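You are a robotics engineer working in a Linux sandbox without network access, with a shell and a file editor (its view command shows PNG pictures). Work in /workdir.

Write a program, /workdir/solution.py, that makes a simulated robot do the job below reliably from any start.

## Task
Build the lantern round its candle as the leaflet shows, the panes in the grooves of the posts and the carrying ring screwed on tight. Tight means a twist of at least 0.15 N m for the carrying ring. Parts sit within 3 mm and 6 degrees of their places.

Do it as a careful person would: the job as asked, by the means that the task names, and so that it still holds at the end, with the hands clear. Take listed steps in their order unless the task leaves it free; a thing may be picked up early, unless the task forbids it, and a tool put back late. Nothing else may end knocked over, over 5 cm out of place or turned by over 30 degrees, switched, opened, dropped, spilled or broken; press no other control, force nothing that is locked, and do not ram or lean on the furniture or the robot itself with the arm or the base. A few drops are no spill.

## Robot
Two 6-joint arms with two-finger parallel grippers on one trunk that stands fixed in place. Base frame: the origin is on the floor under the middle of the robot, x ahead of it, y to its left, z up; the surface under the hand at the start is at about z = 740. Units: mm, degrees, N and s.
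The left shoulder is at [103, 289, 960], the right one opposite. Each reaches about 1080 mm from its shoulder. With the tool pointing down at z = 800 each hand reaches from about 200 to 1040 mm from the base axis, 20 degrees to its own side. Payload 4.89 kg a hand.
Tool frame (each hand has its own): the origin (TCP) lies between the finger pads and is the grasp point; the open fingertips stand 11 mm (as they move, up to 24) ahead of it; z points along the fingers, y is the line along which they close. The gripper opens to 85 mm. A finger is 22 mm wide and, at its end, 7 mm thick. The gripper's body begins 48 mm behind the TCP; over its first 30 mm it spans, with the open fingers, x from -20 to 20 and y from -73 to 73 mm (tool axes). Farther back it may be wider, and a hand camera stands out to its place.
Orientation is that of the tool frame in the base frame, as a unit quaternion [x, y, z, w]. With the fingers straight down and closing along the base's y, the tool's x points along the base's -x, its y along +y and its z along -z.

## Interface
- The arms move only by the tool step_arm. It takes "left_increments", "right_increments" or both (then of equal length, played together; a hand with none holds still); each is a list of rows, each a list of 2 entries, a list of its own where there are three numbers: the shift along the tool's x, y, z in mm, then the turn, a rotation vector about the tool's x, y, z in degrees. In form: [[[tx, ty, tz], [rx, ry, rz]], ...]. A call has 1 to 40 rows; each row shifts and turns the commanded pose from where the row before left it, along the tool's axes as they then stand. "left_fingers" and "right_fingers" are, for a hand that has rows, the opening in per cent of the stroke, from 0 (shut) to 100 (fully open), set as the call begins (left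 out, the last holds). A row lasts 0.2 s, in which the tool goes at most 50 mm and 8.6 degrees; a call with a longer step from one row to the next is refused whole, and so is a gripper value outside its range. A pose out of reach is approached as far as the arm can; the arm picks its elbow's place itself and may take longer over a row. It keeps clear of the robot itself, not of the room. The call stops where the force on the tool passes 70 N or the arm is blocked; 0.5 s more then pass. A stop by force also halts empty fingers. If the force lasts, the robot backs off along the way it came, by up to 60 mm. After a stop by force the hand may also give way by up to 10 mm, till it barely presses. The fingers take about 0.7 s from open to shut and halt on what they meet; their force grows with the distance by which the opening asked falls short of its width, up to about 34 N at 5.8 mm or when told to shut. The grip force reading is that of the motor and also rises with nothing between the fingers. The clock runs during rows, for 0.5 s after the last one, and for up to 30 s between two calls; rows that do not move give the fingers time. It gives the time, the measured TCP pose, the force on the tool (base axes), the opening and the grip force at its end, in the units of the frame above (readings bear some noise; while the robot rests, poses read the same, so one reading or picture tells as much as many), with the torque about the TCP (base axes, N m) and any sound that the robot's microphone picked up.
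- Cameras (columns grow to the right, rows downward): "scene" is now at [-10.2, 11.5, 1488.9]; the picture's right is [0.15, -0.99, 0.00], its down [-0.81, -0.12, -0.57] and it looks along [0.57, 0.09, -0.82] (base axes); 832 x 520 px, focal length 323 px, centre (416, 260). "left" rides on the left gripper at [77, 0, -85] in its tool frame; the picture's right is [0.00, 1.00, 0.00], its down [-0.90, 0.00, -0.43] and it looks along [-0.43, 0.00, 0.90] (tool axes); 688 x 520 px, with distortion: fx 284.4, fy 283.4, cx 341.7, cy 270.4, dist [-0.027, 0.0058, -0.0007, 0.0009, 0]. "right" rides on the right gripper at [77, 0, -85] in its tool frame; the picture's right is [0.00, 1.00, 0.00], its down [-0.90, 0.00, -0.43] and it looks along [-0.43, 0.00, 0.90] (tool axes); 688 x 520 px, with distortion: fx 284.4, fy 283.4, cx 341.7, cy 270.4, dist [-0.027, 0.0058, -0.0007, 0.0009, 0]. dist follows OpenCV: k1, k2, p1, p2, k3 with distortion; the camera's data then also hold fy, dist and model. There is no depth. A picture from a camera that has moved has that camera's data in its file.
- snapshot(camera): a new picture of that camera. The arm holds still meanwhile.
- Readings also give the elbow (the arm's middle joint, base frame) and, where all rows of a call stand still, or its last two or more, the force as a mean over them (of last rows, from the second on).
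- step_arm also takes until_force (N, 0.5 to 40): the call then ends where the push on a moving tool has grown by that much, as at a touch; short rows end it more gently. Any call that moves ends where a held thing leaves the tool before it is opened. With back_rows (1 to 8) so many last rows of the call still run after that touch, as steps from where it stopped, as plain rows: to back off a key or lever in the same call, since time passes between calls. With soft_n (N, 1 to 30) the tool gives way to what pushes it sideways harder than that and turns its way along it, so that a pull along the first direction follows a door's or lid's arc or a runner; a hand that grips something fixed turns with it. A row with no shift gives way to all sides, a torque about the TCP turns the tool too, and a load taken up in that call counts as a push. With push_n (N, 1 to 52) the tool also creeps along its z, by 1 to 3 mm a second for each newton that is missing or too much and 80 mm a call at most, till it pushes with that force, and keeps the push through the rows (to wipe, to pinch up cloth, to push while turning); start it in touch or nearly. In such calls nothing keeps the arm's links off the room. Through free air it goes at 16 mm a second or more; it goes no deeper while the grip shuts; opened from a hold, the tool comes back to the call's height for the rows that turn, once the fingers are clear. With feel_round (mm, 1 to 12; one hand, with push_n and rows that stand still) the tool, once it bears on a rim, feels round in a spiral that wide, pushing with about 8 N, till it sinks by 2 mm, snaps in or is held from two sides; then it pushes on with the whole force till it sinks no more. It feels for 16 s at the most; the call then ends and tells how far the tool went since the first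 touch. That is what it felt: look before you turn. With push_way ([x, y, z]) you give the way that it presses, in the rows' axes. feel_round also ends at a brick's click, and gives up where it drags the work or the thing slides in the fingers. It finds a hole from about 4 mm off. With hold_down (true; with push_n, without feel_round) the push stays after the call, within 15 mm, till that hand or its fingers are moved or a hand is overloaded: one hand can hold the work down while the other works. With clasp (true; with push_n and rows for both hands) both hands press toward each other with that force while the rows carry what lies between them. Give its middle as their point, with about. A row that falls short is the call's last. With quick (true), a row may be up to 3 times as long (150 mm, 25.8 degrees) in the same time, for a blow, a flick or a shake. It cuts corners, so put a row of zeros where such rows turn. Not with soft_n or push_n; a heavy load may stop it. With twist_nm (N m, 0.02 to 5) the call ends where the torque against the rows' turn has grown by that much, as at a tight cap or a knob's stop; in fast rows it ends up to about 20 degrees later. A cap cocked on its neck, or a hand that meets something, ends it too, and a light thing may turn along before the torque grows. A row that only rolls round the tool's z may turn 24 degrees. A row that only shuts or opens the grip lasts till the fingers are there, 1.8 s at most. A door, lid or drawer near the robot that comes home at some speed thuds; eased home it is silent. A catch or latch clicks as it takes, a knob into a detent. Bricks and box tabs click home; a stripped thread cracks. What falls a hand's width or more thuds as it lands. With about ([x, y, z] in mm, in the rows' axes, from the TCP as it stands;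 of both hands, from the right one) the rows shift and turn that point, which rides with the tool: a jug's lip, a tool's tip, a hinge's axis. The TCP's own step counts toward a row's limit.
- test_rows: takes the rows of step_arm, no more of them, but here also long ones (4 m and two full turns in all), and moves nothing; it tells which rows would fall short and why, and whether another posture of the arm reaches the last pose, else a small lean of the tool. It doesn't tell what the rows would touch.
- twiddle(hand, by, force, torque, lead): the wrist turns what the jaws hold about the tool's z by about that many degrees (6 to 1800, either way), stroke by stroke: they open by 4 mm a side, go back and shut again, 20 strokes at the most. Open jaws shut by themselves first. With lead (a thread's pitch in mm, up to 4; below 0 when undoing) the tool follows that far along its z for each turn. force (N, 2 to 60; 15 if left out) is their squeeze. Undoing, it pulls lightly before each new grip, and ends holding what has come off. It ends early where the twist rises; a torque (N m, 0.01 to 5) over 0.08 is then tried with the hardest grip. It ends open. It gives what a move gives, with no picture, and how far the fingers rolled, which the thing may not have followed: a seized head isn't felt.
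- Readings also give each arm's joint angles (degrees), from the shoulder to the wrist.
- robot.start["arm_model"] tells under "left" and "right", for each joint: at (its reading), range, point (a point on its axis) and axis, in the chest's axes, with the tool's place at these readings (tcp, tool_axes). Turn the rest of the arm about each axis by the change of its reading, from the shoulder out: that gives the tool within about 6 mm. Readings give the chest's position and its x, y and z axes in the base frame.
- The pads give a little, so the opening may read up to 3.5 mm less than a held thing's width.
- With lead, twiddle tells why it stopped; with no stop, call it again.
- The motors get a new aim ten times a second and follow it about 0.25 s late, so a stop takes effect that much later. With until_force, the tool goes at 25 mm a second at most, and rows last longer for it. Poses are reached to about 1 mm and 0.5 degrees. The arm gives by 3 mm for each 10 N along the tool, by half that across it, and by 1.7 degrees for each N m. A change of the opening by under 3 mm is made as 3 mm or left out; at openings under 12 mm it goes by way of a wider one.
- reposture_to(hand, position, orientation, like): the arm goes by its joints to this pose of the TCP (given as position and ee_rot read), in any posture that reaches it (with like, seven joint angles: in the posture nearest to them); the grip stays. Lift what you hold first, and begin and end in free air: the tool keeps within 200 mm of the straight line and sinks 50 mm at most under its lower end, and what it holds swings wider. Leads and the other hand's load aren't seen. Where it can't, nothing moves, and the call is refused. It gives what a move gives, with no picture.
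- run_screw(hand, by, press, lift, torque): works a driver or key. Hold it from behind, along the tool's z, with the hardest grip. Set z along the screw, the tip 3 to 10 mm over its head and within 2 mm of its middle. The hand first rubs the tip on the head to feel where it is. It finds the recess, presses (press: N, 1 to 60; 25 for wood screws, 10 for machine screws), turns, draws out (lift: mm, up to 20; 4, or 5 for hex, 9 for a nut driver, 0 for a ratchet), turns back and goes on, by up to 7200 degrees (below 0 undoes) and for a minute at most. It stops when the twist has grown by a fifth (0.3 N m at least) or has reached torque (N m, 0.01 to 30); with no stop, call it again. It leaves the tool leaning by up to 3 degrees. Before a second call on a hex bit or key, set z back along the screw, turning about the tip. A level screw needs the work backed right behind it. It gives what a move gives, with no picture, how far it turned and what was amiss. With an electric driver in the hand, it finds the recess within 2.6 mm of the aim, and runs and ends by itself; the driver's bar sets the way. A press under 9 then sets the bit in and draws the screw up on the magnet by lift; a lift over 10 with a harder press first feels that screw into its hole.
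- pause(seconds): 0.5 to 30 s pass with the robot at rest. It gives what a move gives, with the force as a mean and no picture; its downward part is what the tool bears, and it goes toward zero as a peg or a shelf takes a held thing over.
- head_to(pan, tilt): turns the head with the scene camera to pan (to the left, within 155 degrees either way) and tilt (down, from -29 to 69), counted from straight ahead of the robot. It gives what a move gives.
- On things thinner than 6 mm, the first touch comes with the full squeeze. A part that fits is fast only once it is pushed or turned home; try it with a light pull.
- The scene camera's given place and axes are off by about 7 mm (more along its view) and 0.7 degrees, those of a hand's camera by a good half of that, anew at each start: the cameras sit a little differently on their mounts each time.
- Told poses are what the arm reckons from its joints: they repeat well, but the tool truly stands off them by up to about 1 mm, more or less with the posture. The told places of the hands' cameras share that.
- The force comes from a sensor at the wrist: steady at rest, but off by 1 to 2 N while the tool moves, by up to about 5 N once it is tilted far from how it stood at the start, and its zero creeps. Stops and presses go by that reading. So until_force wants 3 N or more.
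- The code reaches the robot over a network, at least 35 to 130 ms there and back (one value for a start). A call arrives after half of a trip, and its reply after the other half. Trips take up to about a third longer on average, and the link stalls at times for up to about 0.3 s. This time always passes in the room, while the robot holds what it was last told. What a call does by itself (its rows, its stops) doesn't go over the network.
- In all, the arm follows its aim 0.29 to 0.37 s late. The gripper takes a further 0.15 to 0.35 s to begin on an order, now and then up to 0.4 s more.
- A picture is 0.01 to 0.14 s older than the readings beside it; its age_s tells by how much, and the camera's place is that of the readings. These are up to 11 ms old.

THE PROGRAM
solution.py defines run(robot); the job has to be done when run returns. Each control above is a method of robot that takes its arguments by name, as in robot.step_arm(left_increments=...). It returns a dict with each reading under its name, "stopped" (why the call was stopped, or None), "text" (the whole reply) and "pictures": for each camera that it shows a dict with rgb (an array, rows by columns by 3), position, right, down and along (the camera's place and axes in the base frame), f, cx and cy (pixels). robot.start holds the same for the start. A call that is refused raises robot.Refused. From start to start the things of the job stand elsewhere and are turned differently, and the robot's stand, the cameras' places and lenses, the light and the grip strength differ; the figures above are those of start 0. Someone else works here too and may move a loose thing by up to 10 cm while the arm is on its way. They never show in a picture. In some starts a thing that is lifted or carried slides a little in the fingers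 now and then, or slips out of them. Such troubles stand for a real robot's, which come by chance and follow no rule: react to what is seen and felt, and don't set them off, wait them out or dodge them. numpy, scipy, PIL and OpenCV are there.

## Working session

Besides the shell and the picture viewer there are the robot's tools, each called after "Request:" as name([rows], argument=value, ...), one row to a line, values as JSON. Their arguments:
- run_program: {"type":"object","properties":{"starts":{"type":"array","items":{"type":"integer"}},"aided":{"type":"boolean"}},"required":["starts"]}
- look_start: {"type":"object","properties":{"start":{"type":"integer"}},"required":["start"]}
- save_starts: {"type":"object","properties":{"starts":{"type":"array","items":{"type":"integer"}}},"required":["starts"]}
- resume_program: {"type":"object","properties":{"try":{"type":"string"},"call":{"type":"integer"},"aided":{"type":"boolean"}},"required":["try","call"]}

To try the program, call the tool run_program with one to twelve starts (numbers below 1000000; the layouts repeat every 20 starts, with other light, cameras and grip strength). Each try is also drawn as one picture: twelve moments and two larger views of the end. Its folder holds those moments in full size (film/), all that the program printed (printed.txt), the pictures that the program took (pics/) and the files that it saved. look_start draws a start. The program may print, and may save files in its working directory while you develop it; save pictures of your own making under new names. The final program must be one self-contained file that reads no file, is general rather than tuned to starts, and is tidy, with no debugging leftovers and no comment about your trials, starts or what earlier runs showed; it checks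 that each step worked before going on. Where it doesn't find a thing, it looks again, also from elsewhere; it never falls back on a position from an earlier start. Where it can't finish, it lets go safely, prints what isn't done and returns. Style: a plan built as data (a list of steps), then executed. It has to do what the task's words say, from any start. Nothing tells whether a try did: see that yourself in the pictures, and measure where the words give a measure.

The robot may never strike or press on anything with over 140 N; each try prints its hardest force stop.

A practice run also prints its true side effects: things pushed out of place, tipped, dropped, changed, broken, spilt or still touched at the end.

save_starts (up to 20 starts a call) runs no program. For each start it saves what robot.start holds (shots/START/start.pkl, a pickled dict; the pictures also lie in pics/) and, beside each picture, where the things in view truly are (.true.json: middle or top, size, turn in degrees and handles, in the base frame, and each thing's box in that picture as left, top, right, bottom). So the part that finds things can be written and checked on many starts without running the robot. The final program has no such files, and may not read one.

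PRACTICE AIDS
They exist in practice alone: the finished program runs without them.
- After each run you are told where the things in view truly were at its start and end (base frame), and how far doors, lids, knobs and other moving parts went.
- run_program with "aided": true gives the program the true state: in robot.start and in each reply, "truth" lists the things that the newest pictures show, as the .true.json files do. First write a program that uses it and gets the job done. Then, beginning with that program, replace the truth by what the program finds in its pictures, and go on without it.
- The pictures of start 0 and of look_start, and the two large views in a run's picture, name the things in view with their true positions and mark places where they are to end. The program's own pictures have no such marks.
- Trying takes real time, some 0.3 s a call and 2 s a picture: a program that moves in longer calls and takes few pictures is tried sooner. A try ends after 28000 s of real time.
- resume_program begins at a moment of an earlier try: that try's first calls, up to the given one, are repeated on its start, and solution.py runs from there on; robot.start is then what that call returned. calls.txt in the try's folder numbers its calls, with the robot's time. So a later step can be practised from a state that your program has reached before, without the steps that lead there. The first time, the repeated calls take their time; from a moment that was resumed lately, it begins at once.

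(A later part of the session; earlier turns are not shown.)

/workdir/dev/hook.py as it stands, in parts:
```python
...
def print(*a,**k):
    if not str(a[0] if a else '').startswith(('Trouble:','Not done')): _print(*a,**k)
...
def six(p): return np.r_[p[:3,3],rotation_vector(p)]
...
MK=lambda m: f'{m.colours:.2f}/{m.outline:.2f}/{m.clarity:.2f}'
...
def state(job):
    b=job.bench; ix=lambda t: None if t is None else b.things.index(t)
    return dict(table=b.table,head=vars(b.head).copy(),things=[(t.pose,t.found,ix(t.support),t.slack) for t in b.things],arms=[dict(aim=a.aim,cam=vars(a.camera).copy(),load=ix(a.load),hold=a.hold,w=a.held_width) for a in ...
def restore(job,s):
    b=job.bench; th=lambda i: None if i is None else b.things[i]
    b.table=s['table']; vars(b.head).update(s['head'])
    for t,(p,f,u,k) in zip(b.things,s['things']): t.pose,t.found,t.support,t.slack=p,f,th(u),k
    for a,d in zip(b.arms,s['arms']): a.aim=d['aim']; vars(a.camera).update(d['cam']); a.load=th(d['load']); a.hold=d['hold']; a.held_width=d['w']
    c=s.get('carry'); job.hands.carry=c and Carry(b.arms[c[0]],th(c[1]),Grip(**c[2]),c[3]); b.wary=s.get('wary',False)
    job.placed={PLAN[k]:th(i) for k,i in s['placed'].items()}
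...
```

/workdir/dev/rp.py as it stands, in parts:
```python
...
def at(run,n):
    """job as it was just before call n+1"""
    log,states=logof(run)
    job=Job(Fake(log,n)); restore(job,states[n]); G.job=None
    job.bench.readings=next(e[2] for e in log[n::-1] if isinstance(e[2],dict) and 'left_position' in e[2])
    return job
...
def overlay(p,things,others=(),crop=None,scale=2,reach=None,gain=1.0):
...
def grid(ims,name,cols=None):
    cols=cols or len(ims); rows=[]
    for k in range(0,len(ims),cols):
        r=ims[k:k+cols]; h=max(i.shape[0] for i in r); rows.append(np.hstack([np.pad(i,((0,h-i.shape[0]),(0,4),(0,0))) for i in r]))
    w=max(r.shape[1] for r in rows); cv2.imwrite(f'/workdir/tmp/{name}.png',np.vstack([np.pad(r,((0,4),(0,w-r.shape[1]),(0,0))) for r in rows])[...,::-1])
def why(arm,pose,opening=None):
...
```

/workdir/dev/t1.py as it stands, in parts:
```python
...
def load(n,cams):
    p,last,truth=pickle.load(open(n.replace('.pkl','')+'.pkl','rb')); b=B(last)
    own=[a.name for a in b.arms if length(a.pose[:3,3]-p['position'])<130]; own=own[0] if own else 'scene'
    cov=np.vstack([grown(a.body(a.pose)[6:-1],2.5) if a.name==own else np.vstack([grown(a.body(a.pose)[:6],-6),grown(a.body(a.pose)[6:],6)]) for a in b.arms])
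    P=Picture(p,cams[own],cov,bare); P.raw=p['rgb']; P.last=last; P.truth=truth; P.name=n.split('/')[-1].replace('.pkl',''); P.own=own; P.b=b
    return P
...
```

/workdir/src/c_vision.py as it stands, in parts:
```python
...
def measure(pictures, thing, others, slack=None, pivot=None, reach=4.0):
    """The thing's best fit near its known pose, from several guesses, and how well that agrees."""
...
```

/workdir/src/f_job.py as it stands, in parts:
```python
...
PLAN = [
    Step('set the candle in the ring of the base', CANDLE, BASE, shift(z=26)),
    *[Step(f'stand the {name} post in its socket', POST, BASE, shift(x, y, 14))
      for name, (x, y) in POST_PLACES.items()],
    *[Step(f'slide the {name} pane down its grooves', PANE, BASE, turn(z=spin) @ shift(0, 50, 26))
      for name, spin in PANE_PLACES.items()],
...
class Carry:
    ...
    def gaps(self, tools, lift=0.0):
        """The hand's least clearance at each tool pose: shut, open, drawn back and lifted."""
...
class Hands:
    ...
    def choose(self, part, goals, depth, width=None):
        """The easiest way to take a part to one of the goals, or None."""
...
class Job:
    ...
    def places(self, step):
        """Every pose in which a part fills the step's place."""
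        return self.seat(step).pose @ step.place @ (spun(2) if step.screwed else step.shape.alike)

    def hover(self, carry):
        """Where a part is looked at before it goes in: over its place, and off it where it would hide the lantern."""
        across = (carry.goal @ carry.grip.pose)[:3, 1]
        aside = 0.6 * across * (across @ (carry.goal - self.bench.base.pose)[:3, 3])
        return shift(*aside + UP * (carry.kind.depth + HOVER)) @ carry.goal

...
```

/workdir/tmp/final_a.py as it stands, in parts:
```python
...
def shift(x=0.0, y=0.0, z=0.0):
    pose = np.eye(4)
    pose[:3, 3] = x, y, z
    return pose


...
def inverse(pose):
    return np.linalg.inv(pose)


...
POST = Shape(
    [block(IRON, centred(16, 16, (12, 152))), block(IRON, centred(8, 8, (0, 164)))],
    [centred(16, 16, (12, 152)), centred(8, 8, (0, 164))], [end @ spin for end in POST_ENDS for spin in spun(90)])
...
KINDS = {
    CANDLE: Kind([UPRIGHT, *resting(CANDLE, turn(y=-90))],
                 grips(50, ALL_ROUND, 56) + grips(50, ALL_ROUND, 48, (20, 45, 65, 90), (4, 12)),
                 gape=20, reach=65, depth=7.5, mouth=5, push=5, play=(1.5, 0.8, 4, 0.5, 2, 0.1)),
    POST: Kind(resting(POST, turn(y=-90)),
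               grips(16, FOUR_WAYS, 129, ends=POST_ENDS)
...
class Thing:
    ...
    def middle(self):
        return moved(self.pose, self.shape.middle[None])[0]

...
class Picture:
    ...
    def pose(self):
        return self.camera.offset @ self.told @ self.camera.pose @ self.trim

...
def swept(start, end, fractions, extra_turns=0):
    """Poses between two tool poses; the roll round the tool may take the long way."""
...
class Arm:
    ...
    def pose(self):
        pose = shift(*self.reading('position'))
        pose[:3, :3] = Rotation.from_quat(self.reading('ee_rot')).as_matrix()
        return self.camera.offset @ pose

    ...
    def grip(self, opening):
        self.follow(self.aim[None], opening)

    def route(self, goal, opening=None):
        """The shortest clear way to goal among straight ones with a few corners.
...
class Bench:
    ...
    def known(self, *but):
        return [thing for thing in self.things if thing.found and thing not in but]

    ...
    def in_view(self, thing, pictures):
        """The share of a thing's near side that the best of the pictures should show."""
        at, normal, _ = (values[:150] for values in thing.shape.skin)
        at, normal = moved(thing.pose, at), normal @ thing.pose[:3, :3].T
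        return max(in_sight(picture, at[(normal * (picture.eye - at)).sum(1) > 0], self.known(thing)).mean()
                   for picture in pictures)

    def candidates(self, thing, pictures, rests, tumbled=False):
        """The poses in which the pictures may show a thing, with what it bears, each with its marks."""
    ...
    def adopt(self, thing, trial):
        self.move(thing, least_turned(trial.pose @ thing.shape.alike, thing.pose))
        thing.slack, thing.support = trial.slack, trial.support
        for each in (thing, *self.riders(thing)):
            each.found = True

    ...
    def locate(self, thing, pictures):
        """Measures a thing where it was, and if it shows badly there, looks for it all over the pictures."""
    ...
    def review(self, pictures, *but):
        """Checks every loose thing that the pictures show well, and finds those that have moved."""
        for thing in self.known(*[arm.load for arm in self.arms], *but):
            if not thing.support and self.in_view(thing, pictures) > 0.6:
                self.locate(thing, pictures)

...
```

View /workdir/tmp/a.png

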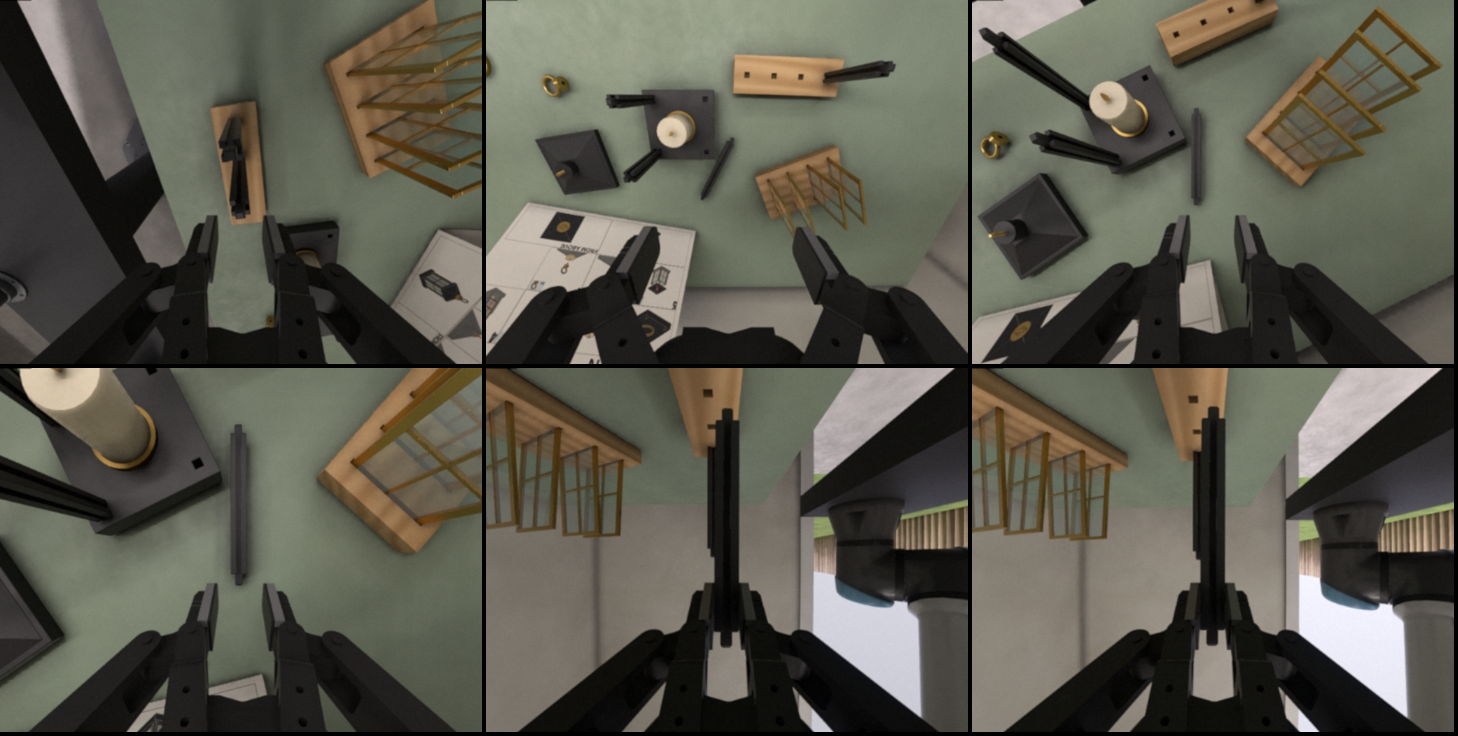

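```bash
cd /workdir; cat > tmp/v.py <<'E'
exec(open('/workdir/dev/rp.py').read())
import json
j=at('038_start106',100); b=j.bench; L,R=b.arms
def P037(n,arm):
    f=glob.glob(f'runs/037_start106/pics/{n:03d}_*.png')[0]; d=json.load(open(f[:-3]+'json')); d['rgb']=cv2.imread(f)[...,::-1].copy()
    return Picture(d,arm.camera,np.zeros((0,4,4)),b.bare_table)
posts=[t for t in b.things if t.shape is POST]
for t in b.things: print(t.name,t.middle,t.support and t.support.name)
part=min([t for t in posts if t not in j.placed.values()],key=lambda t:t.middle[1])
pics=[P037(n,L) for n in (159,173,176)]
part.found=False; part.support=None
c=sorted(b.candidates(part,pics,KINDS[POST].rests),key=lambda e:-e[1].merit)
print([(MK(m),t.middle) for t,m in c[:3]])
b.adopt(part,c[0][0])
h=b.holders[POST]; print('holder',six(h.pose)); print(b.locate(h,pics[:1]),six(h.pose))
pickle.dump(state(j),open('tmp/s106.pkl','wb'))
step=PLAN[3]; goals=j.places(step)
carry=j.hands.choose(part,goals,12)
take=part.pose@carry.grip.pose; put=carry.goal@carry.grip.pose
print(carry.arm.name,'take',take[:3,3],np.round(take[:3,2],2).tolist(),'put',put[:3,3],np.round(put[:3,2],2).tolist(),np.round(put[:3,0],2).tolist())
arm=carry.arm; arm.load=part; arm.hold=inverse(carry.grip.pose); arm.aim=shift(z=75)@take
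over=j.hover(carry)@carry.grip.pose
print(why(arm,arm.aim,16),'|',why(arm,over,16),'|',why(arm,put,16))
for p in swept(arm.aim,over,np.linspace(0,1,11)): print(why(arm,shift(z=100)@p,16))
E
python3 tmp/v.py
```

```text
leaflet [ 790.7 -259.2  873.2] None
post holder [401.3 147.4 755.1] None
pane holder [618.1 211.4 753.2] None
base [490.  -49.5 759.1] None
roof [ 572.3 -285.6  779.1] None
candle [490.1 -49.5 811.6] base
vent hood [ 375.3 -426.7  746.6] None
carrying ring [ 414.5 -290.9  749.3] None
post [540.  -99.6 837.1] base
post [440.  -99.5 837.2] base
post [401.9 171.4 839.1] post holder
post [403.  219.4 839.1] post holder
pane [643.2 150.4 818.7] pane holder
pane [626.5 191.1 818.7] pane holder
pane [609.7 231.8 818.7] pane holder
pane [593.  272.5 818.7] pane holder
[('0.98/0.90/0.63', array([587.6,  19.2, 749.1]))]
holder [401.3 147.4 741.1  -0.   -0.   88.7]
True [401.8 148.2 741.1  -0.   -0.   88.8]
left take [638.8  -5.8 769.4] [-0.38, 0.19, -0.91] put [520.    0.4 894. ] [0.91, -0.0, -0.42] [-0.42, 0.0, -0.91]
easy True roll 0 gap 15.1 box 18 base | easy True roll -20 gap 5.8 box 3 post | easy True roll -22 gap -24.0 box 18 base
easy True roll 0 gap 40.0 box 0 table
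easy True roll -4 gap 40.0 box 0 table
easy True roll -8 gap 40.0 box 0 table
easy True roll -12 gap 40.0 box 0 table
easy True roll -15 gap 40.0 box 0 table
easy True roll -18 gap 40.0 box 0 table
easy True roll -20 gap 40.0 box 0 table
easy True roll -22 gap 40.0 box 0 table
easy True roll -22 gap 40.0 box 0 table
easy True roll -22 gap 40.0 box 0 table
easy True roll -20 gap 40.0 box 0 table
```

```bash
cd /workdir; cat >> tmp/v.py <<'E'
arm.aim=shift(z=75)@take
class RD(dict): pass
rd=dict(b.readings); rd['left_opening']=15.5
def setpose(a,pose):
    p=inverse(a.camera.offset)@pose; rd[a.name+'_position']=p[:3,3]; rd[a.name+'_ee_rot']=Rotation.from_matrix(p[:3,:3]).as_quat(); a.aim=pose
b.readings=rd; setpose(arm,arm.aim); setpose(R,R.parking[0])
for nm,g in (('park',arm.parking[0]),('over',over)):
    try: print(nm,len(arm.route(g)))
    except Trouble as e: print(nm,e)
setpose(arm,arm.parking[0])
try: print('over',len(arm.route(over)))
except Trouble as e: print(e)
for z in (0,20,40,60,100,150,200,250): print(z,why(arm,shift(z=z)@over,16))
print(why(arm,arm.aim))
print(carry.gaps(put[None],52))
E
python3 tmp/v.py | tail -14
```

```text
easy True roll -20 gap 40.0 box 0 table
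park 36
over 18
over 31
0 easy True roll -20 gap 5.8 box 3 post
20 easy True roll -20 gap 10.2 box 3 post
40 easy True roll -20 gap 18.8 box 3 post
60 easy True roll -20 gap 33.2 box 3 post
100 easy True roll -20 gap 40.0 box 0 table
150 easy True roll -20 gap 40.0 box 0 table
200 easy True roll -20 gap 40.0 box 0 table
250 easy True roll -20 gap 40.0 box 0 table
easy True roll 39 gap 40.0 box 0 table
[24.7]
```

```bash
cd /workdir; cat > tmp/v2.py <<'E'
exec(open('/workdir/dev/rp.py').read())
import json
j=at('038_start106',100); b=j.bench; L,R=b.arms
restore(j,pickle.load(open('tmp/s106.pkl','rb')))
def P037(n,arm):
    f=glob.glob(f'runs/037_start106/pics/{n:03d}_*.png')[0]; d=json.load(open(f[:-3]+'json')); d['rgb']=cv2.imread(f)[...,::-1].copy()
    return Picture(d,arm.camera,np.zeros((0,4,4)),b.bare_table)
h=b.holders[POST]; p=P037(173,L)
print(b.in_view(h,[p]),six(h.pose))
pose,m=measure([p],h,b.known(h)); print(MK(m),six(pose))
for t,m in b.candidates(h,[p],[shift(*-h.pose[:2,3],-b.level)@h.pose]): print(MK(m),six(t.pose))
a=overlay(p,[h],b.known(h),crop=(150,0,520,150),scale=3)
b.review([p],b.base,b.leaflet)
print(six(h.pose))
grid([a,overlay(p,[h],b.known(h),crop=(150,0,520,150),scale=3)],'a',1)
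E
python3 tmp/v2.py; cat src/c_vision.py
```

```text
0.8076923076923077 [401.8 148.2 741.1  -0.   -0.   88.8]
0.70/0.77/0.51 [401.2 147.7 741.2   0.   -0.   88.7]
0.87/0.58/0.51 [383.  148.3 741.1  -0.   -0.   88.8]
0.74/0.75/0.50 [401.2 147.7 741.1   0.   -0.   88.7]
0.66/0.22/0.13 [395.1 154.  741.1  -0.   -0.   67. ]
0.81/0.30/0.17 [ 383.1  154.7  741.1   -0.     0.  -103.3]
0.67/0.15/0.09 [ 401.6  150.6  741.1   -0.     0.  -117.7]
[401.2 147.7 741.2   0.   -0.   88.7]


# ---------------------------------------------------------------- seeing

# Each material's tints as logs of red/green, green/blue and brightness over the table's,
# followed by their spreads.
TINTS = [(GREEN, 0.00, 0.00, -0.05, 0.025, 0.035, 0.28),
         (IRON, 0.095, -0.135, -0.70, 0.03, 0.035, 0.28),
         (IRON, 0.05, -0.05, -1.40, 0.07, 0.09, 0.38),
         (BRASS, 0.27, 0.44, -0.20, 0.06, 0.09, 0.45),
         (BRASS, 0.16, 0.23, -0.30, 0.045, 0.07, 0.35),
         (BRASS, 0.40, 0.70, -0.70, 0.09, 0.17, 0.40),
         (BRASS, 0.14, 0.25, 0.60, 0.07, 0.12, 0.15),
         (WOOD, 0.29, 0.19, -0.15, 0.035, 0.05, 0.30),
         (WOOD, 0.21, 0.09, -0.25, 0.03, 0.035, 0.20),
         (WAX, 0.13, 0.005, 0.25, 0.025, 0.035, 0.32),
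         (WAX, 0.14, 0.08, -0.45, 0.025, 0.04, 0.30),
         (PAPER, 0.11, -0.085, 0.30, 0.025, 0.025, 0.25)]

# How far a thing may be from its last known pose: along and round x, y and z.
STANDING = (4, 4, 0.03, 0.02, 0.02, 4)
SLOTTED = {POST: (0.8, 0.8, 0.03, 1, 1, 2), PANE: (1, 0.7, 0.03, 2.1, 0.1, 0.5)}
PROPPED = (10, 10, 1, 0.5, 0.5, 4)
SEATED = (0.5, 0.5, 0.5, 0.15, 0.15, 0.5)
TUMBLED = (3, 3, 3, 3, 3, 3)


@dataclass(eq=False)
class Thing:
    name: str
    shape: Shape
    pose: np.ndarray = field(default_factory=shift)
    found: bool = False
    support: 'Thing' = None
    slack: tuple = STANDING

    @property
    def pivot(self):
        """The point that it tilts round: its foot where it stands in something, else its middle."""
        return self.pose @ shift(*self.foot) if self.support else shift(*self.middle)

    @property
    def foot(self):
        """The lower end of its axis, in its own frame."""
        return self.shape.middle * (1, 1, 1 - np.sign(self.pose[2, 2]))

    @property
    def middle(self):
        return moved(self.pose, self.shape.middle[None])[0]

    @property
    def boxes(self):
        return self.pose @ self.shape.boxes

    def hides(self, eye, points):
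        """Which points this thing covers, seen from eye."""
        back = inverse(self.pose)
        eye, points = moved(back, eye[None])[0], moved(back, points)
        near = np.flatnonzero(behind(grown(self.shape.boxes, 3), eye, points))
        hidden = np.zeros(len(points), bool)
        for solid in self.shape.solids:
            if len(near):
                hidden[near] = solid.hides(eye, points[near])
                near = near[~hidden[near]]
        return hidden


def together(holder, contents):
    """The shape of a holder with the things in it."""
    things = [(inverse(holder.pose) @ thing.pose, thing.shape) for thing in (holder, *contents)]
    return Shape([Solid(solid.colour, moved(pose, solid.points)) for pose, shape in things for solid in shape.solids],
                 np.vstack([pose @ shape.boxes for pose, shape in things]), holder.shape.alike, pitch=5.0)


class Camera:
    """How a camera's true place differs from the told one, and how it shows the table."""

    def __init__(self):
        self.pose = np.eye(4)       # on its mount
        self.offset = np.eye(4)     # of the whole arm that bears it
        self.table_colour = np.array([120.0, 130.0, 115.0])


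class Picture:
    def __init__(self, data, camera, covers, bare_table):
        left, _, right = np.linalg.svd(np.array([data['right'], data['down'], data['along']]).T)
        self.told = shift(*data['position'])
        self.told[:3, :3] = left @ right
        self.camera, self.covers, self.trim = camera, covers, np.eye(4)
        self.focal = np.array([data['f'], data.get('fy', data['f'])])
        self.centre = np.array([data['cx'], data['cy']])
        self.lens = np.array(data.get('dist', np.zeros(5)), float)
        self.rgb = cv2.GaussianBlur(np.asarray(data['rgb'], np.float32), (0, 0), 0.6)
        spots = bare_table(self.eye)
        spots = spots[self.shows(spots)]
        if len(spots) > 40:
            colours = sample(self.rgb, self.project(spots)[None])[0] + 8
            redness = colours[:, 0] / colours[:, 1]
            camera.table_colour = np.median(colours[redness <= np.percentile(redness, 70)], 0)
        self.table_colour = camera.table_colour

    @property
    def pose(self):
        return self.camera.offset @ self.told @ self.camera.pose @ self.trim

    @property
    def eye(self):
        return self.pose[:3, 3]

    @cached_property
    def contrast(self):
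        """Brightness and two colour differences, weighted so that a change of material stands out."""
        return self.rgb @ np.float32([[0.5, 2.2, 0], [0.5, -2.2, 1.8], [0.5, 0, -1.8]]) * np.float32(
            130 / self.table_colour[1])

    @cached_property
    def materials(self):
        """For each material, how likely each pixel shows it."""
        red, green, blue = cv2.split(np.log((self.rgb + 8) / self.table_colour.astype(np.float32)))
        tint = red - green, green - blue, (red + green + blue) / 3
        maps = np.zeros((HOLE + 1, *red.shape), np.float32)
        for material, *row in TINTS:
            distance = sum(((value - mean) / spread) ** 2 for value, mean, spread in zip(tint, row, row[3:]))
            maps[material] = np.maximum(maps[material], (1 + distance / 8) ** -6)
        return maps / (maps.sum(0) + 1e-4)

    def project(self, points):
        pose = self.pose
        seen = (points - pose[:3, 3]) @ pose[:3, :3]
        flat = np.clip(seen[..., :2] / np.maximum(seen[..., 2:], 1e-3), -2, 2)
        x, y = flat[..., 0], flat[..., 1]
        k1, k2, p1, p2, k3 = self.lens
        r = x * x + y * y
        radial = 1 + r * (k1 + r * (k2 + r * k3))
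        bent = np.stack([x * radial + 2 * p1 * x * y + p2 * (r + 2 * x * x),
                         y * radial + 2 * p2 * x * y + p1 * (r + 2 * y * y)], -1)
        return bent * self.focal + self.centre

    def rays(self, pixels):
        flat = (np.reshape(pixels, (-1, 1, 2)) - self.centre) / self.focal
        flat = cv2.undistortPoints(flat, np.eye(3), self.lens)[:, 0]
        return np.c_[flat, np.ones(len(flat))] @ self.pose[:3, :3].T

    def on_level(self, pixels, z):
        """Where the rays through these pixels meet the level z."""
        rays = self.rays(pixels)
        return self.eye + rays * ((z - self.eye[2]) / np.minimum(rays[:, 2], -1e-3))[:, None]

    def shows(self, points):
        """Which points are inside the picture and not behind the robot."""
        pixels = self.project(points)
        inside = ((pixels > 6) & (pixels < np.array(self.rgb.shape[1::-1]) - 7)).all(1)
        inside[inside] = ~behind(self.covers, self.eye, points[inside])
        return inside

    def weights(self, table):
        """How much each pixel counts: nothing behind the robot, little off the table."""
        rows, columns = self.rgb.shape[:2]
        grid = np.stack(np.meshgrid(np.arange(1.5, columns, 4), np.arange(1.5, rows, 4)), -1)
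        far = self.eye + 3000 * self.rays(grid)
        weight = ~behind(self.covers, self.eye, far) * np.where(behind(table, self.eye, far), 1, 0.4)
        return cv2.resize(weight.reshape(grid.shape[:2]).astype(np.float32), (columns, rows))

    def evidence(self, material, kinds, known):
        """For each pixel, from -1 to 1, how it speaks for this material of a further thing."""
        covered, alike = np.zeros((2, *self.rgb.shape[:2]), np.uint8)
        for thing in known:
            for solid in thing.shape.solids:
                points = moved(thing.pose, solid.points)
                if ((points - self.eye) @ self.pose[:3, 2]).min() > 5:
                    outline = cv2.convexHull(self.project(points).round().astype(np.int32))
                    cv2.fillConvexPoly(alike if solid.colour in (material, PAPER) else covered, outline, 1)
        likely = self.materials[material]
        alike = cv2.dilate(alike, np.ones((5, 5), np.uint8))
        against = np.where(covered > 0, 0.3, 1.0).astype(np.float32)
        return likely * (1 - alike) - (1 - 0.2 * likely - 0.8 * self.materials[kinds].sum(0)) * against


def sample(image, pixels):
    """The image's values at pixels, an array of rows by columns by 2; nought outside."""
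    return cv2.remap(image, pixels.astype(np.float32), None, cv2.INTER_LINEAR)


def in_sight(picture, points, things):
    seen = picture.shows(points)
    for thing in things:
        seen[seen] = ~thing.hides(picture.eye, points[seen])
    return seen


def visible_edges(picture, thing, others):
    """Points on the thing's edges that the picture should show, with their directions."""
    at, along, one, other, material = thing.shape.edge
    view = moved(inverse(thing.pose), picture.eye[None]) - at
    facing = [(normal * view).sum(1) > 0 for normal in (one, other)]
    outline = facing[0] != facing[1]
    crease = facing[0] & facing[1] & (((one * other).sum(1) < 0.7) | (material == HOLE))
    which = np.flatnonzero(outline | crease)
    which = which[in_sight(picture, moved(thing.pose, at[which]), {thing, *others})]
    turned = thing.pose[:3, :3].T
    return (moved(thing.pose, at[which]), along[which] @ turned, (one + other)[which] @ turned,
            outline[which], material[which])


def find_edges(picture, edges, reach):
    """For each edge point: pixels per mm across the edge, pixels to the edge seen, its clarity."""
    points, along, outward, outline, material = edges
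    pixels = picture.project(points)
    slopes = (picture.project(points[:, None] + 0.1 * np.eye(3)) - pixels[:, None]) / 0.1
    tangent = unit((along[:, :, None] * slopes).sum(1))
    normal = tangent[:, ::-1] * (1, -1)
    normal *= np.where(((outward[:, :, None] * slopes).sum(1) * normal).sum(1) < 0, -1, 1)[:, None]
    steps = np.arange(-np.ceil(2 * reach) - 2, np.ceil(2 * reach) + 2.1, 0.5)
    lines = pixels[:, None] + steps[:, None] * normal[:, None]
    profile = sum(sample(picture.contrast, lines + k * tangent[:, None]) for k in (-1, 0, 1)) / 3
    rise = length(profile[:, 3:] - profile[:, :-3])
    before, here, after = rise[:, :-2], rise[:, 1:-1], rise[:, 2:]
    peak = (here >= before) & (here > after)
    offsets = steps[1:-4] + 0.75 + 0.25 * peak * (before - after) / np.minimum(before - 2 * here + after, -1e-6)
    clarity = peak * here ** 2 / (here ** 2 + 12.0 ** 2)
    for kind in np.unique(material[outline]):
        some = outline & (material == kind)
        likely = sample(picture.materials[kind], lines[some])
        clarity[some] *= 0.35 + 0.65 * np.clip(1.5 * (likely[:, :-5] - likely[:, 5:]), 0, 1)
    best = (clarity * here ** 0.5 * np.exp(-0.5 * (offsets / reach) ** 2)).argmax(1)
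    rows = np.arange(len(points))
    return (slopes * normal[:, None]).sum(2), offsets[rows, best], clarity[rows, best]


class Freedom:
    """How far a thing (round a pivot), a camera or one picture may be off: three mm, three degrees."""

    def __init__(self, item, spread, pivot=None, guess=np.zeros(6)):
        self.item, self.pivot, self.guess = item, pivot, guess
        self.spread = np.repeat(spread, 6 // len(spread)).astype(float)
        self.first = item.trim if isinstance(item, Picture) else item.pose
        self.apply(guess)

    def apply(self, six):
        if isinstance(self.item, Thing):
            self.item.pose = self.pivot @ nudge(six) @ inverse(self.pivot) @ self.first
        elif isinstance(self.item, Picture):
            self.item.trim = self.first @ nudge(six)
        else:
            self.item.pose = self.first @ nudge(six)

    def slopes(self, picture, thing, points, across):
        """Pixels that each edge point moves across its edge for each of the six."""
        if self.item is thing:
            frame, sign = self.pivot, 1
        elif self.item in (picture, picture.camera):
            frame, sign = picture.pose, -1
        else:
            return np.zeros((len(points), 6))
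        lever = np.radians(np.cross(points - frame[:3, 3], across))
        return sign * np.hstack([across @ frame[:3, :3], lever @ frame[:3, :3]])


def fit(pictures, things, freedoms, others=(), reach=3.0):
    """Moves what is free until the things' edges lie on those in the pictures.

    Blur makes an outline look a little wider or narrower, so each has an unknown for that.
    """
    pairs = list(itertools.product(pictures, things))
    spread = np.concatenate([*[freedom.spread for freedom in freedoms], np.full(len(pairs), 0.4)])
    found = np.concatenate([*[freedom.guess for freedom in freedoms], np.zeros(len(pairs))])
    for stage in (reach, reach, 0.7 * reach, 0.5 * reach, 1.2, 1.0):
        rows = []
        for (picture, thing), own in zip(pairs, np.eye(len(pairs))):
            edges = visible_edges(picture, thing, others)
            if len(edges[0]) > 5:
                across, offsets, clarity = find_edges(picture, edges, stage)
                slopes = np.hstack([freedom.slopes(picture, thing, edges[0], across) for freedom in freedoms])
                trust = clarity * min(1, 100 / len(offsets)) / (0.7 + (0.45 * length(across)) ** 2)
                rows.append(np.c_[slopes, np.outer(edges[3], own), offsets, trust])
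        if not rows:
            return
        rows = np.vstack(rows)
        slopes, offsets, trust = rows[:, :-2], rows[:, -2], rows[:, -1]
        step = np.zeros(len(spread))
        for _ in range(4):
            weight = trust / (1 + ((offsets - slopes @ step) / (0.7 * stage)) ** 2) ** 2 / (0.3 + 0.2 * stage) ** 2
            step = np.linalg.solve(slopes.T * weight @ slopes + np.diag(spread ** -2),
                                   slopes.T * weight @ offsets - found / spread ** 2)
        found[:-len(pairs)] += step[:-len(pairs)]
        for freedom, six in zip(freedoms, found[:-len(pairs)].reshape(-1, 6)):
            freedom.apply(six)


@dataclass
class Marks:
    """From 0 to 1: how a thing's colours show, how much of its outline does, and how clearly."""
    colours: float = 0.0
    outline: float = 0.0
    clarity: float = 0.0

    @property
    def worst(self):
        return min(self.colours, self.outline)

    @property
    def merit(self):
        return self.colours * self.clarity


def agreement(pictures, thing, others):
    """How well the pictures show a thing where it is thought to be."""
    at, normal, material = thing.shape.skin
    at, normal = moved(thing.pose, at), normal @ thing.pose[:3, :3].T
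    colours, outlines = [], []
    for picture in pictures:
        seen = (normal * unit(picture.eye - at)).sum(1) > 0.3
        seen[seen] = in_sight(picture, at[seen], {thing, *others})
        columns, rows = picture.project(at[seen]).round().astype(int).T
        colours += list(picture.materials[material[seen], rows, columns])
        edges = visible_edges(picture, thing, others)
        if edges[3].any():
            _, offsets, clarity = find_edges(picture, edges, 1.5)
            outlines += list((clarity * (np.abs(offsets) < 1.3))[edges[3]])
    if len(colours) < 12 or len(outlines) < 12:
        return Marks()
    return Marks(np.mean(colours), np.minimum(1, np.divide(outlines, 0.3)).mean(), np.mean(outlines))


def polish(pictures, thing, others, slack, pivot, guess=np.zeros(6), reach=3.0):
    """The pose that a thing's edges settle in from a guess, and how well that agrees."""
    trial = replace(thing)
    fit(pictures, [trial], [Freedom(trial, slack, pivot, guess)], others, reach)
    return trial.pose, agreement(pictures, trial, others)


def measure(pictures, thing, others, slack=None, pivot=None, reach=4.0):
    """The thing's best fit near its known pose, from several guesses, and how well that agrees."""
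    slack = np.array(thing.slack if slack is None else slack, float)
    pivot = thing.pivot if pivot is None else pivot
    points = moved(inverse(pivot) @ thing.pose, thing.shape.points)
    telling = length(moved(nudge(np.diag(slack)), points) - points).max(1) > 2.5
    guesses = [np.zeros(6)] + [size * six for size in (1.2, -1.2, 2.4, -2.4) for six in np.diag(slack)[telling]]
    best, best_marks = thing.pose, Marks()
    for guess in guesses:
        pose, marks = polish(pictures, thing, others, slack, pivot, guess, reach)
        if marks.merit > 1.05 * best_marks.merit:
            best, best_marks = pose, marks
        if best_marks.worst > 0.78:
            break
    return best, best_marks


class Search:
    """Looks for a shape by its colours alone, among the things that are known."""

    def __init__(self, pictures, shape, known, table):
        self.pictures, self.shape, self.known, self.table = pictures, shape, known, table
        self.kinds = np.unique(shape.skin[2])
        self.sharp = [{kind: picture.evidence(kind, self.kinds, known) * counts for kind in self.kinds}
                      for picture in pictures for counts in [picture.weights(table)]]
        self.blurred = [{kind: cv2.GaussianBlur(np.maximum(image, -0.3), (0, 0), 3) for kind, image in maps.items()}
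                        for maps in self.sharp]

    def score(self, poses, evidence, boxes):
        """How the pictures speak for each pose, less what speaks against it: being in the table or in boxes."""
        at, normal, material = (values[:160] for values in self.shape.skin)
        weight = np.bincount(material)[material] ** -0.5
        points, total = moved(poses, at), 0.0
        for picture, maps in zip(self.pictures, evidence):
            view = unit(picture.eye - points.mean(1))
            facing = np.maximum((view[:, None] @ poses[:, :3, :3])[:, 0] @ normal.T, 0.05) * weight
            pixels = picture.project(points)
            votes = sum(sample(maps[kind], pixels) * (material == kind) for kind in self.kinds)
            total += 4 * (votes * facing).sum(1) / weight.sum() / len(self.pictures)
        sunk = (points[..., 2] < top(self.table) - 2).mean(1)
        for cuboid in boxes:
            sunk += (np.abs(moved(inverse(cuboid), points)).max(-1) < 1).mean(1)
        off_table = np.abs(moved(inverse(self.table), poses[:, :3, 3]))[:, :2].max(1) > 1
        return total - 3 * sunk - off_table - (poses[:, 2, 2] < -0.6) * (self.shape is CANDLE)

    def climb(self, poses, free, effort, axes=UPRIGHT, boxes=()):
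        """Improves the best of the poses by random steps along and round the free axes; the best first."""
        shape = self.shape
        scores = np.concatenate([self.score(some, self.blurred, boxes) for some in np.array_split(poses, 6)])
        chains = distinct(shape, poses[np.argsort(-scores)], effort)
        free = np.multiply(free, np.repeat([1, 60 / shape.radius], 3))
        for size in np.geomspace(10, 0.5, effort):
            steps = RANDOM.normal(0, size, (len(chains), 32, 6)) * free * (RANDOM.random((len(chains), 32, 6)) < 0.6)
            steps[:, 0] = 0
            pivots = np.tile(axes, (len(chains), 1, 1, 1))
            pivots[..., :3, 3] = moved(chains, shape.middle[None])
            tried = pivots @ nudge(steps) @ inverse(pivots) @ chains[:, None]
            scores = self.score(tried.reshape(-1, 4, 4), self.blurred if size > 3 else self.sharp, boxes)
            scores = scores.reshape(len(chains), -1)
            chains = tried[np.arange(len(chains)), scores.argmax(1)]
        best = scores.max(1)
        order = np.argsort(-best)
        return distinct(shape, chains[order[best[order] > max(0.08, 0.5 * best.max())]], 5, 6.0)

    def strewn(self, rests, count, tilt=0):
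        """Poses at rest, or tilted and raised from there, wherever the pictures show the main colour."""
        poses = nudge(RANDOM.uniform(-180, 180, (count, 1)) * np.eye(6)[5]) @ RANDOM.choice(rests, count)
        if tilt:
            lowest = moved(poses, self.shape.points)[..., 2].min(1) + RANDOM.exponential(20, count)
            poses = nudge(RANDOM.normal(0, tilt, (count, 6)) * (0, 0, 0, 1, 1, 0)) @ poses
            poses[:, 2, 3] += lowest - moved(poses, self.shape.points)[..., 2].min(1)
        poses[:, 2, 3] += top(self.table)
        at, _, material = self.shape.skin
        main = np.bincount(material).argmax()
        anchors = moved(poses, RANDOM.choice(at[material == main], (count, 1)))[:, 0]
        for k, (picture, maps) in enumerate(zip(self.pictures, self.sharp)):
            pixels, some = np.argwhere(maps[main] > 0.5)[:, ::-1], slice(k, None, len(self.pictures))
            if len(pixels):
                spots = picture.on_level(RANDOM.choice(pixels, len(anchors[some])), anchors[some, 2])
                poses[some, :2, 3] += (spots - anchors[some])[:, :2]
        return poses

    def at_rest(self, rests):
        """Likely poses on the table."""
        return self.climb(self.strewn(rests, 3000), (1, 1, 0, 0, 0, 1), 12)

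    def tumbled(self, rests):
        """Likely poses of a thing that may lie or lean on others."""
        boxes = [cuboid for thing in self.known if len(thing.shape.solids) < 5 or thing.shape is BASE
                 for cuboid in grown(thing.boxes, -1.5)]
        return self.climb(self.strewn(rests, 12000, 25), np.ones(6), 24, boxes=boxes)

    def in_hand(self, tool, hold):
        """Likely poses of a held thing that may have slid and swung, but still lies between the pads."""
        moves = RANDOM.normal(0, (5, 0, 6, 0, 11, 0), (3000, 6))
        moves[:, :3] -= RANDOM.uniform(0, 45, (3000, 1)) ** 2 / 45 * tool[2, :3] * (1, 0, 1)
        poses = self.climb(tool @ nudge(moves) @ hold, (0.5, 0, 0.5, 0, 0.5, 0), 10, tool)
        x, _, z = moved(inverse(tool) @ poses, self.shape.skin[0]).T
        return poses[((np.abs(x) < 12) & (np.abs(z) < 25)).any(0)]


def distinct(shape, poses, count, apart=14.0):
    """The first so many poses that fill different room."""
    probes = moved(poses[:600], shape.skin[0][:100])
    kept = []
    for k, points in enumerate(probes):
        if all(length(points[:20, None] - probes[j]).min(1).max() > apart + shape.radius / 8 for j in kept):
            kept.append(k)
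        if len(kept) == count:
            break
    return poses[kept]
```

View /workdir/tmp/a.png

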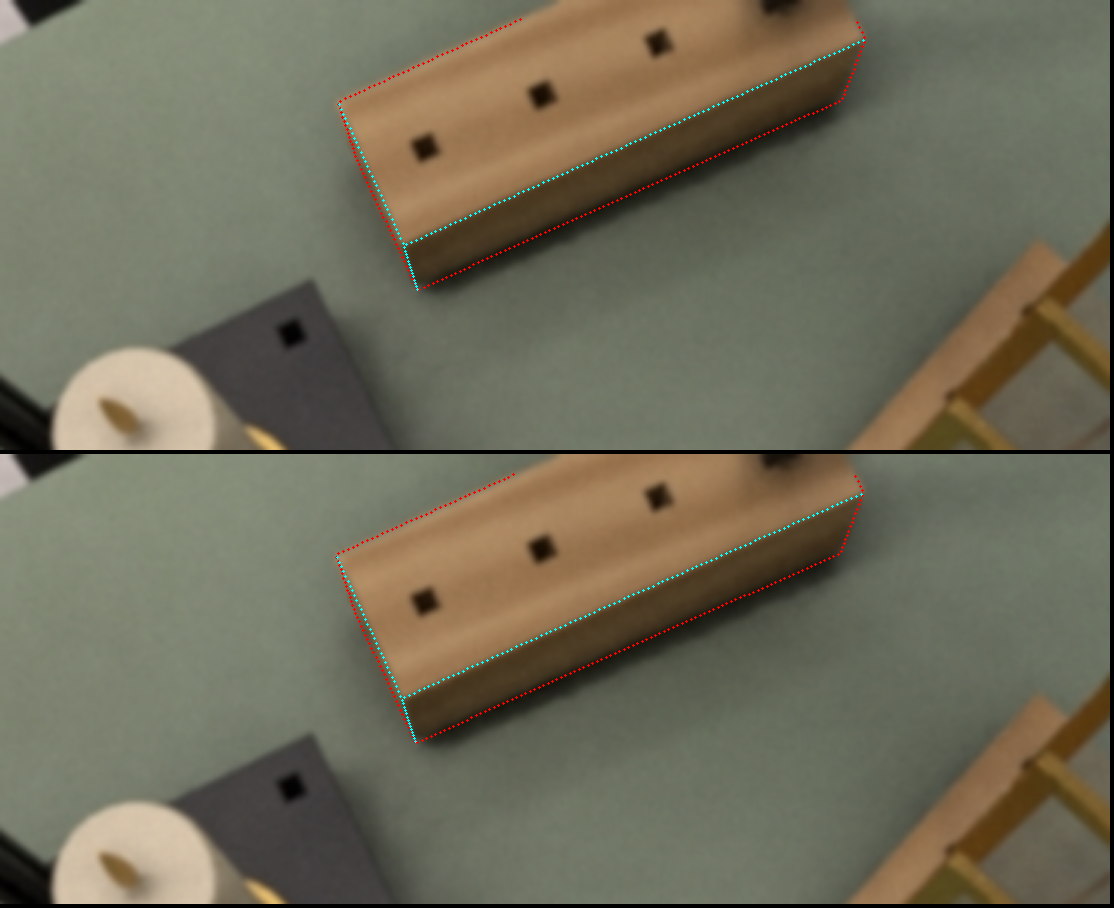

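```bash
cd /workdir; cat runs/037_start100/printed.txt; grep -n "==" runs/038_start100/dev.txt | tail -2; cat > tmp/v3.py <<'E'
exec(open('/workdir/dev/rp.py').read())
import json
def pics037(run):
    fs=sorted(glob.glob(f'runs/{run}/pics/*.png'),key=lambda f:int(f.split('/')[-1].split('_')[0]))
    return fs
fs=pics037('037_start100'); print(fs[-9:])
grid([cv2.resize(cv2.imread(f)[...,::-1],None,fx=.7,fy=.7) for f in fs[-6:]],'a',3)
E
python3 tmp/v3.py
```

```text
Trouble: the carrying ring slipped out of the fingers
Trouble: the carrying ring cannot be reached where it lies
Trouble: the carrying ring cannot be reached where it lies
Trouble: the carrying ring cannot be reached where it lies
Not done: screw the carrying ring on tight
113:[263   580] == put the vent hood over the stud
125:[285   634] == screw the carrying ring on tight
['runs/037_start100/pics/326_right.png', 'runs/037_start100/pics/327_left.png', 'runs/037_start100/pics/331_right.png', 'runs/037_start100/pics/333_right.png', 'runs/037_start100/pics/342_right.png', 'runs/037_start100/pics/344_right.png', 'runs/037_start100/pics/347_right.png', 'runs/037_start100/pics/350_left.png', 'runs/037_start100/pics/352_left.png']
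```

View /workdir/tmp/a.png

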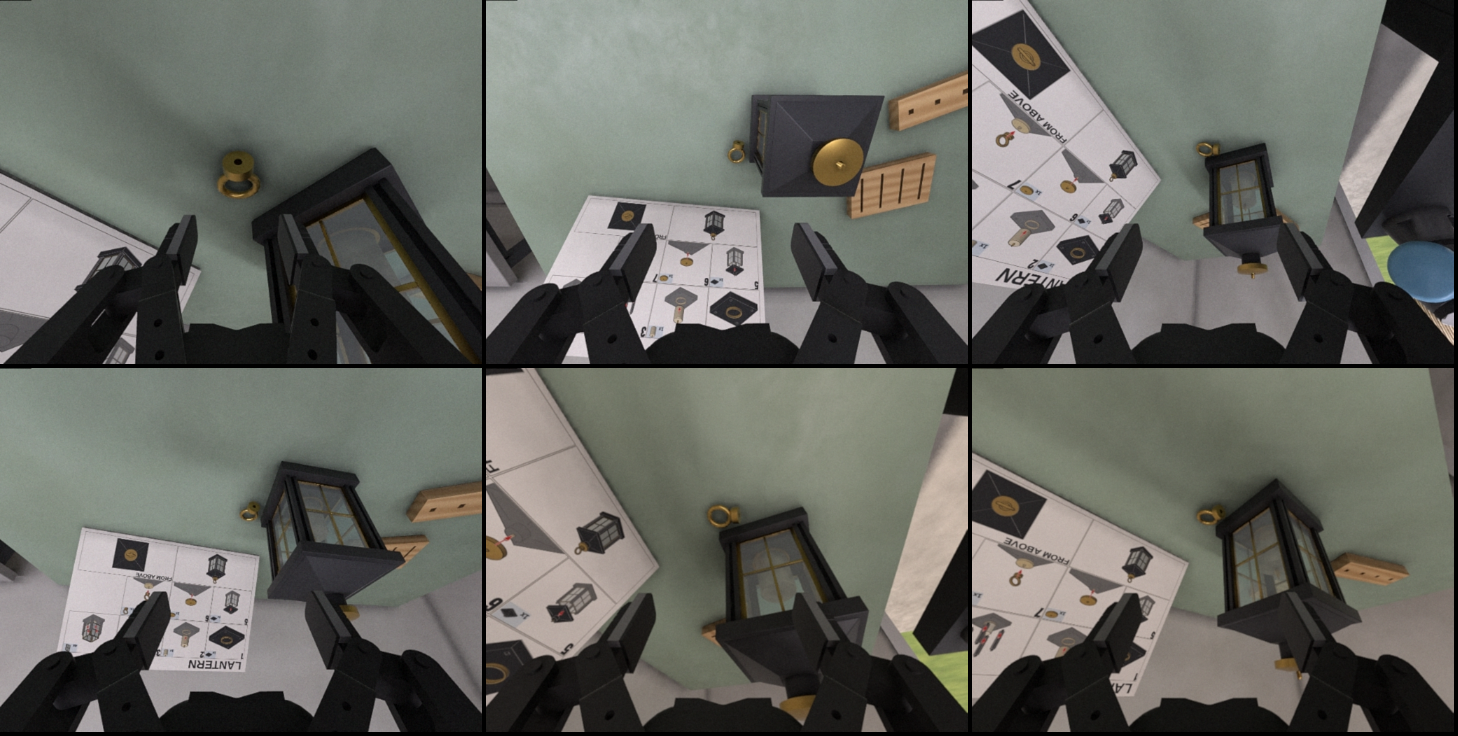

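```bash
cd /workdir; for d in runs/0[0-3]*; do f=$d/dev.txt; [ -f $f ] || f=$d/printed.txt; [ -f $f ] || continue; if grep -q "inject\|FORCE_DROP\|def dev_run" $d/solution.py 2>/dev/null; then t=DEV; else t=nat; fi; s=$(grep -h "slipped" $f | sed 's/.*the \(.*\) slipped.*/\1/' | tr '\n' ','); echo "$(basename $d) $t $s"; done | awk '$2=="nat"' | awk '{n++; if (NF>2) print} END {print n}'; cat dev/inject.py tmp/ch.py
```

```text
025_start6 nat carrying ring,
025_start9 nat post,
027_start16 nat vent hood,
028_start23 nat post,
028_start26 nat post,post,
028_start27 nat roof,
028_start31 nat carrying ring,
028_start34 nat roof,carrying ring,carrying ring,
031_start49 nat carrying ring,
031_start54 nat candle,
032_start22 nat carrying ring,
032_start55 nat candle,
032_start56 nat roof,
037_start100 nat carrying ring,
037_start106 nat post,
037_start107 nat carrying ring,
037_start109 nat pane,
038_start109 nat pane,carrying ring,
98
# forced drops for practising the recovery
_set_in=Job.set_in
def _inj(job,step,carry):
    rng=G.__dict__.get('rng') or np.random.default_rng(int(abs(job.bench.base.pose[:2,3].sum())*1000)); G.rng=rng
    done=G.__dict__.get('injected') or {}; G.injected=done
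    if done.get(step,0)<1 and rng.random()<CHANCE.get(carry.part.name,0):
        done[step]=1; arm=carry.arm
        path=arm.route(job.hover(carry)@inverse(arm.hold)); f=rng.uniform(0.1,1)
        arm.follow(path[:max(1,int(f*len(path)))])
        P(f'## DROP {carry.part.name} at {f:.2f} {carry.part.middle}')
        arm.play(np.array([arm.aim]*6),carry.grip.width+14)
        lost,arm.load=arm.load,None; lost.found=False
        raise Trouble('dropped')
    done[step]=1
    return _set_in(job,step,carry)
Job.set_in=_inj
CHANCE={'candle':.2,'post':.33,'pane':0,'roof':.3,'vent hood':.6,'carrying ring':.15}
```

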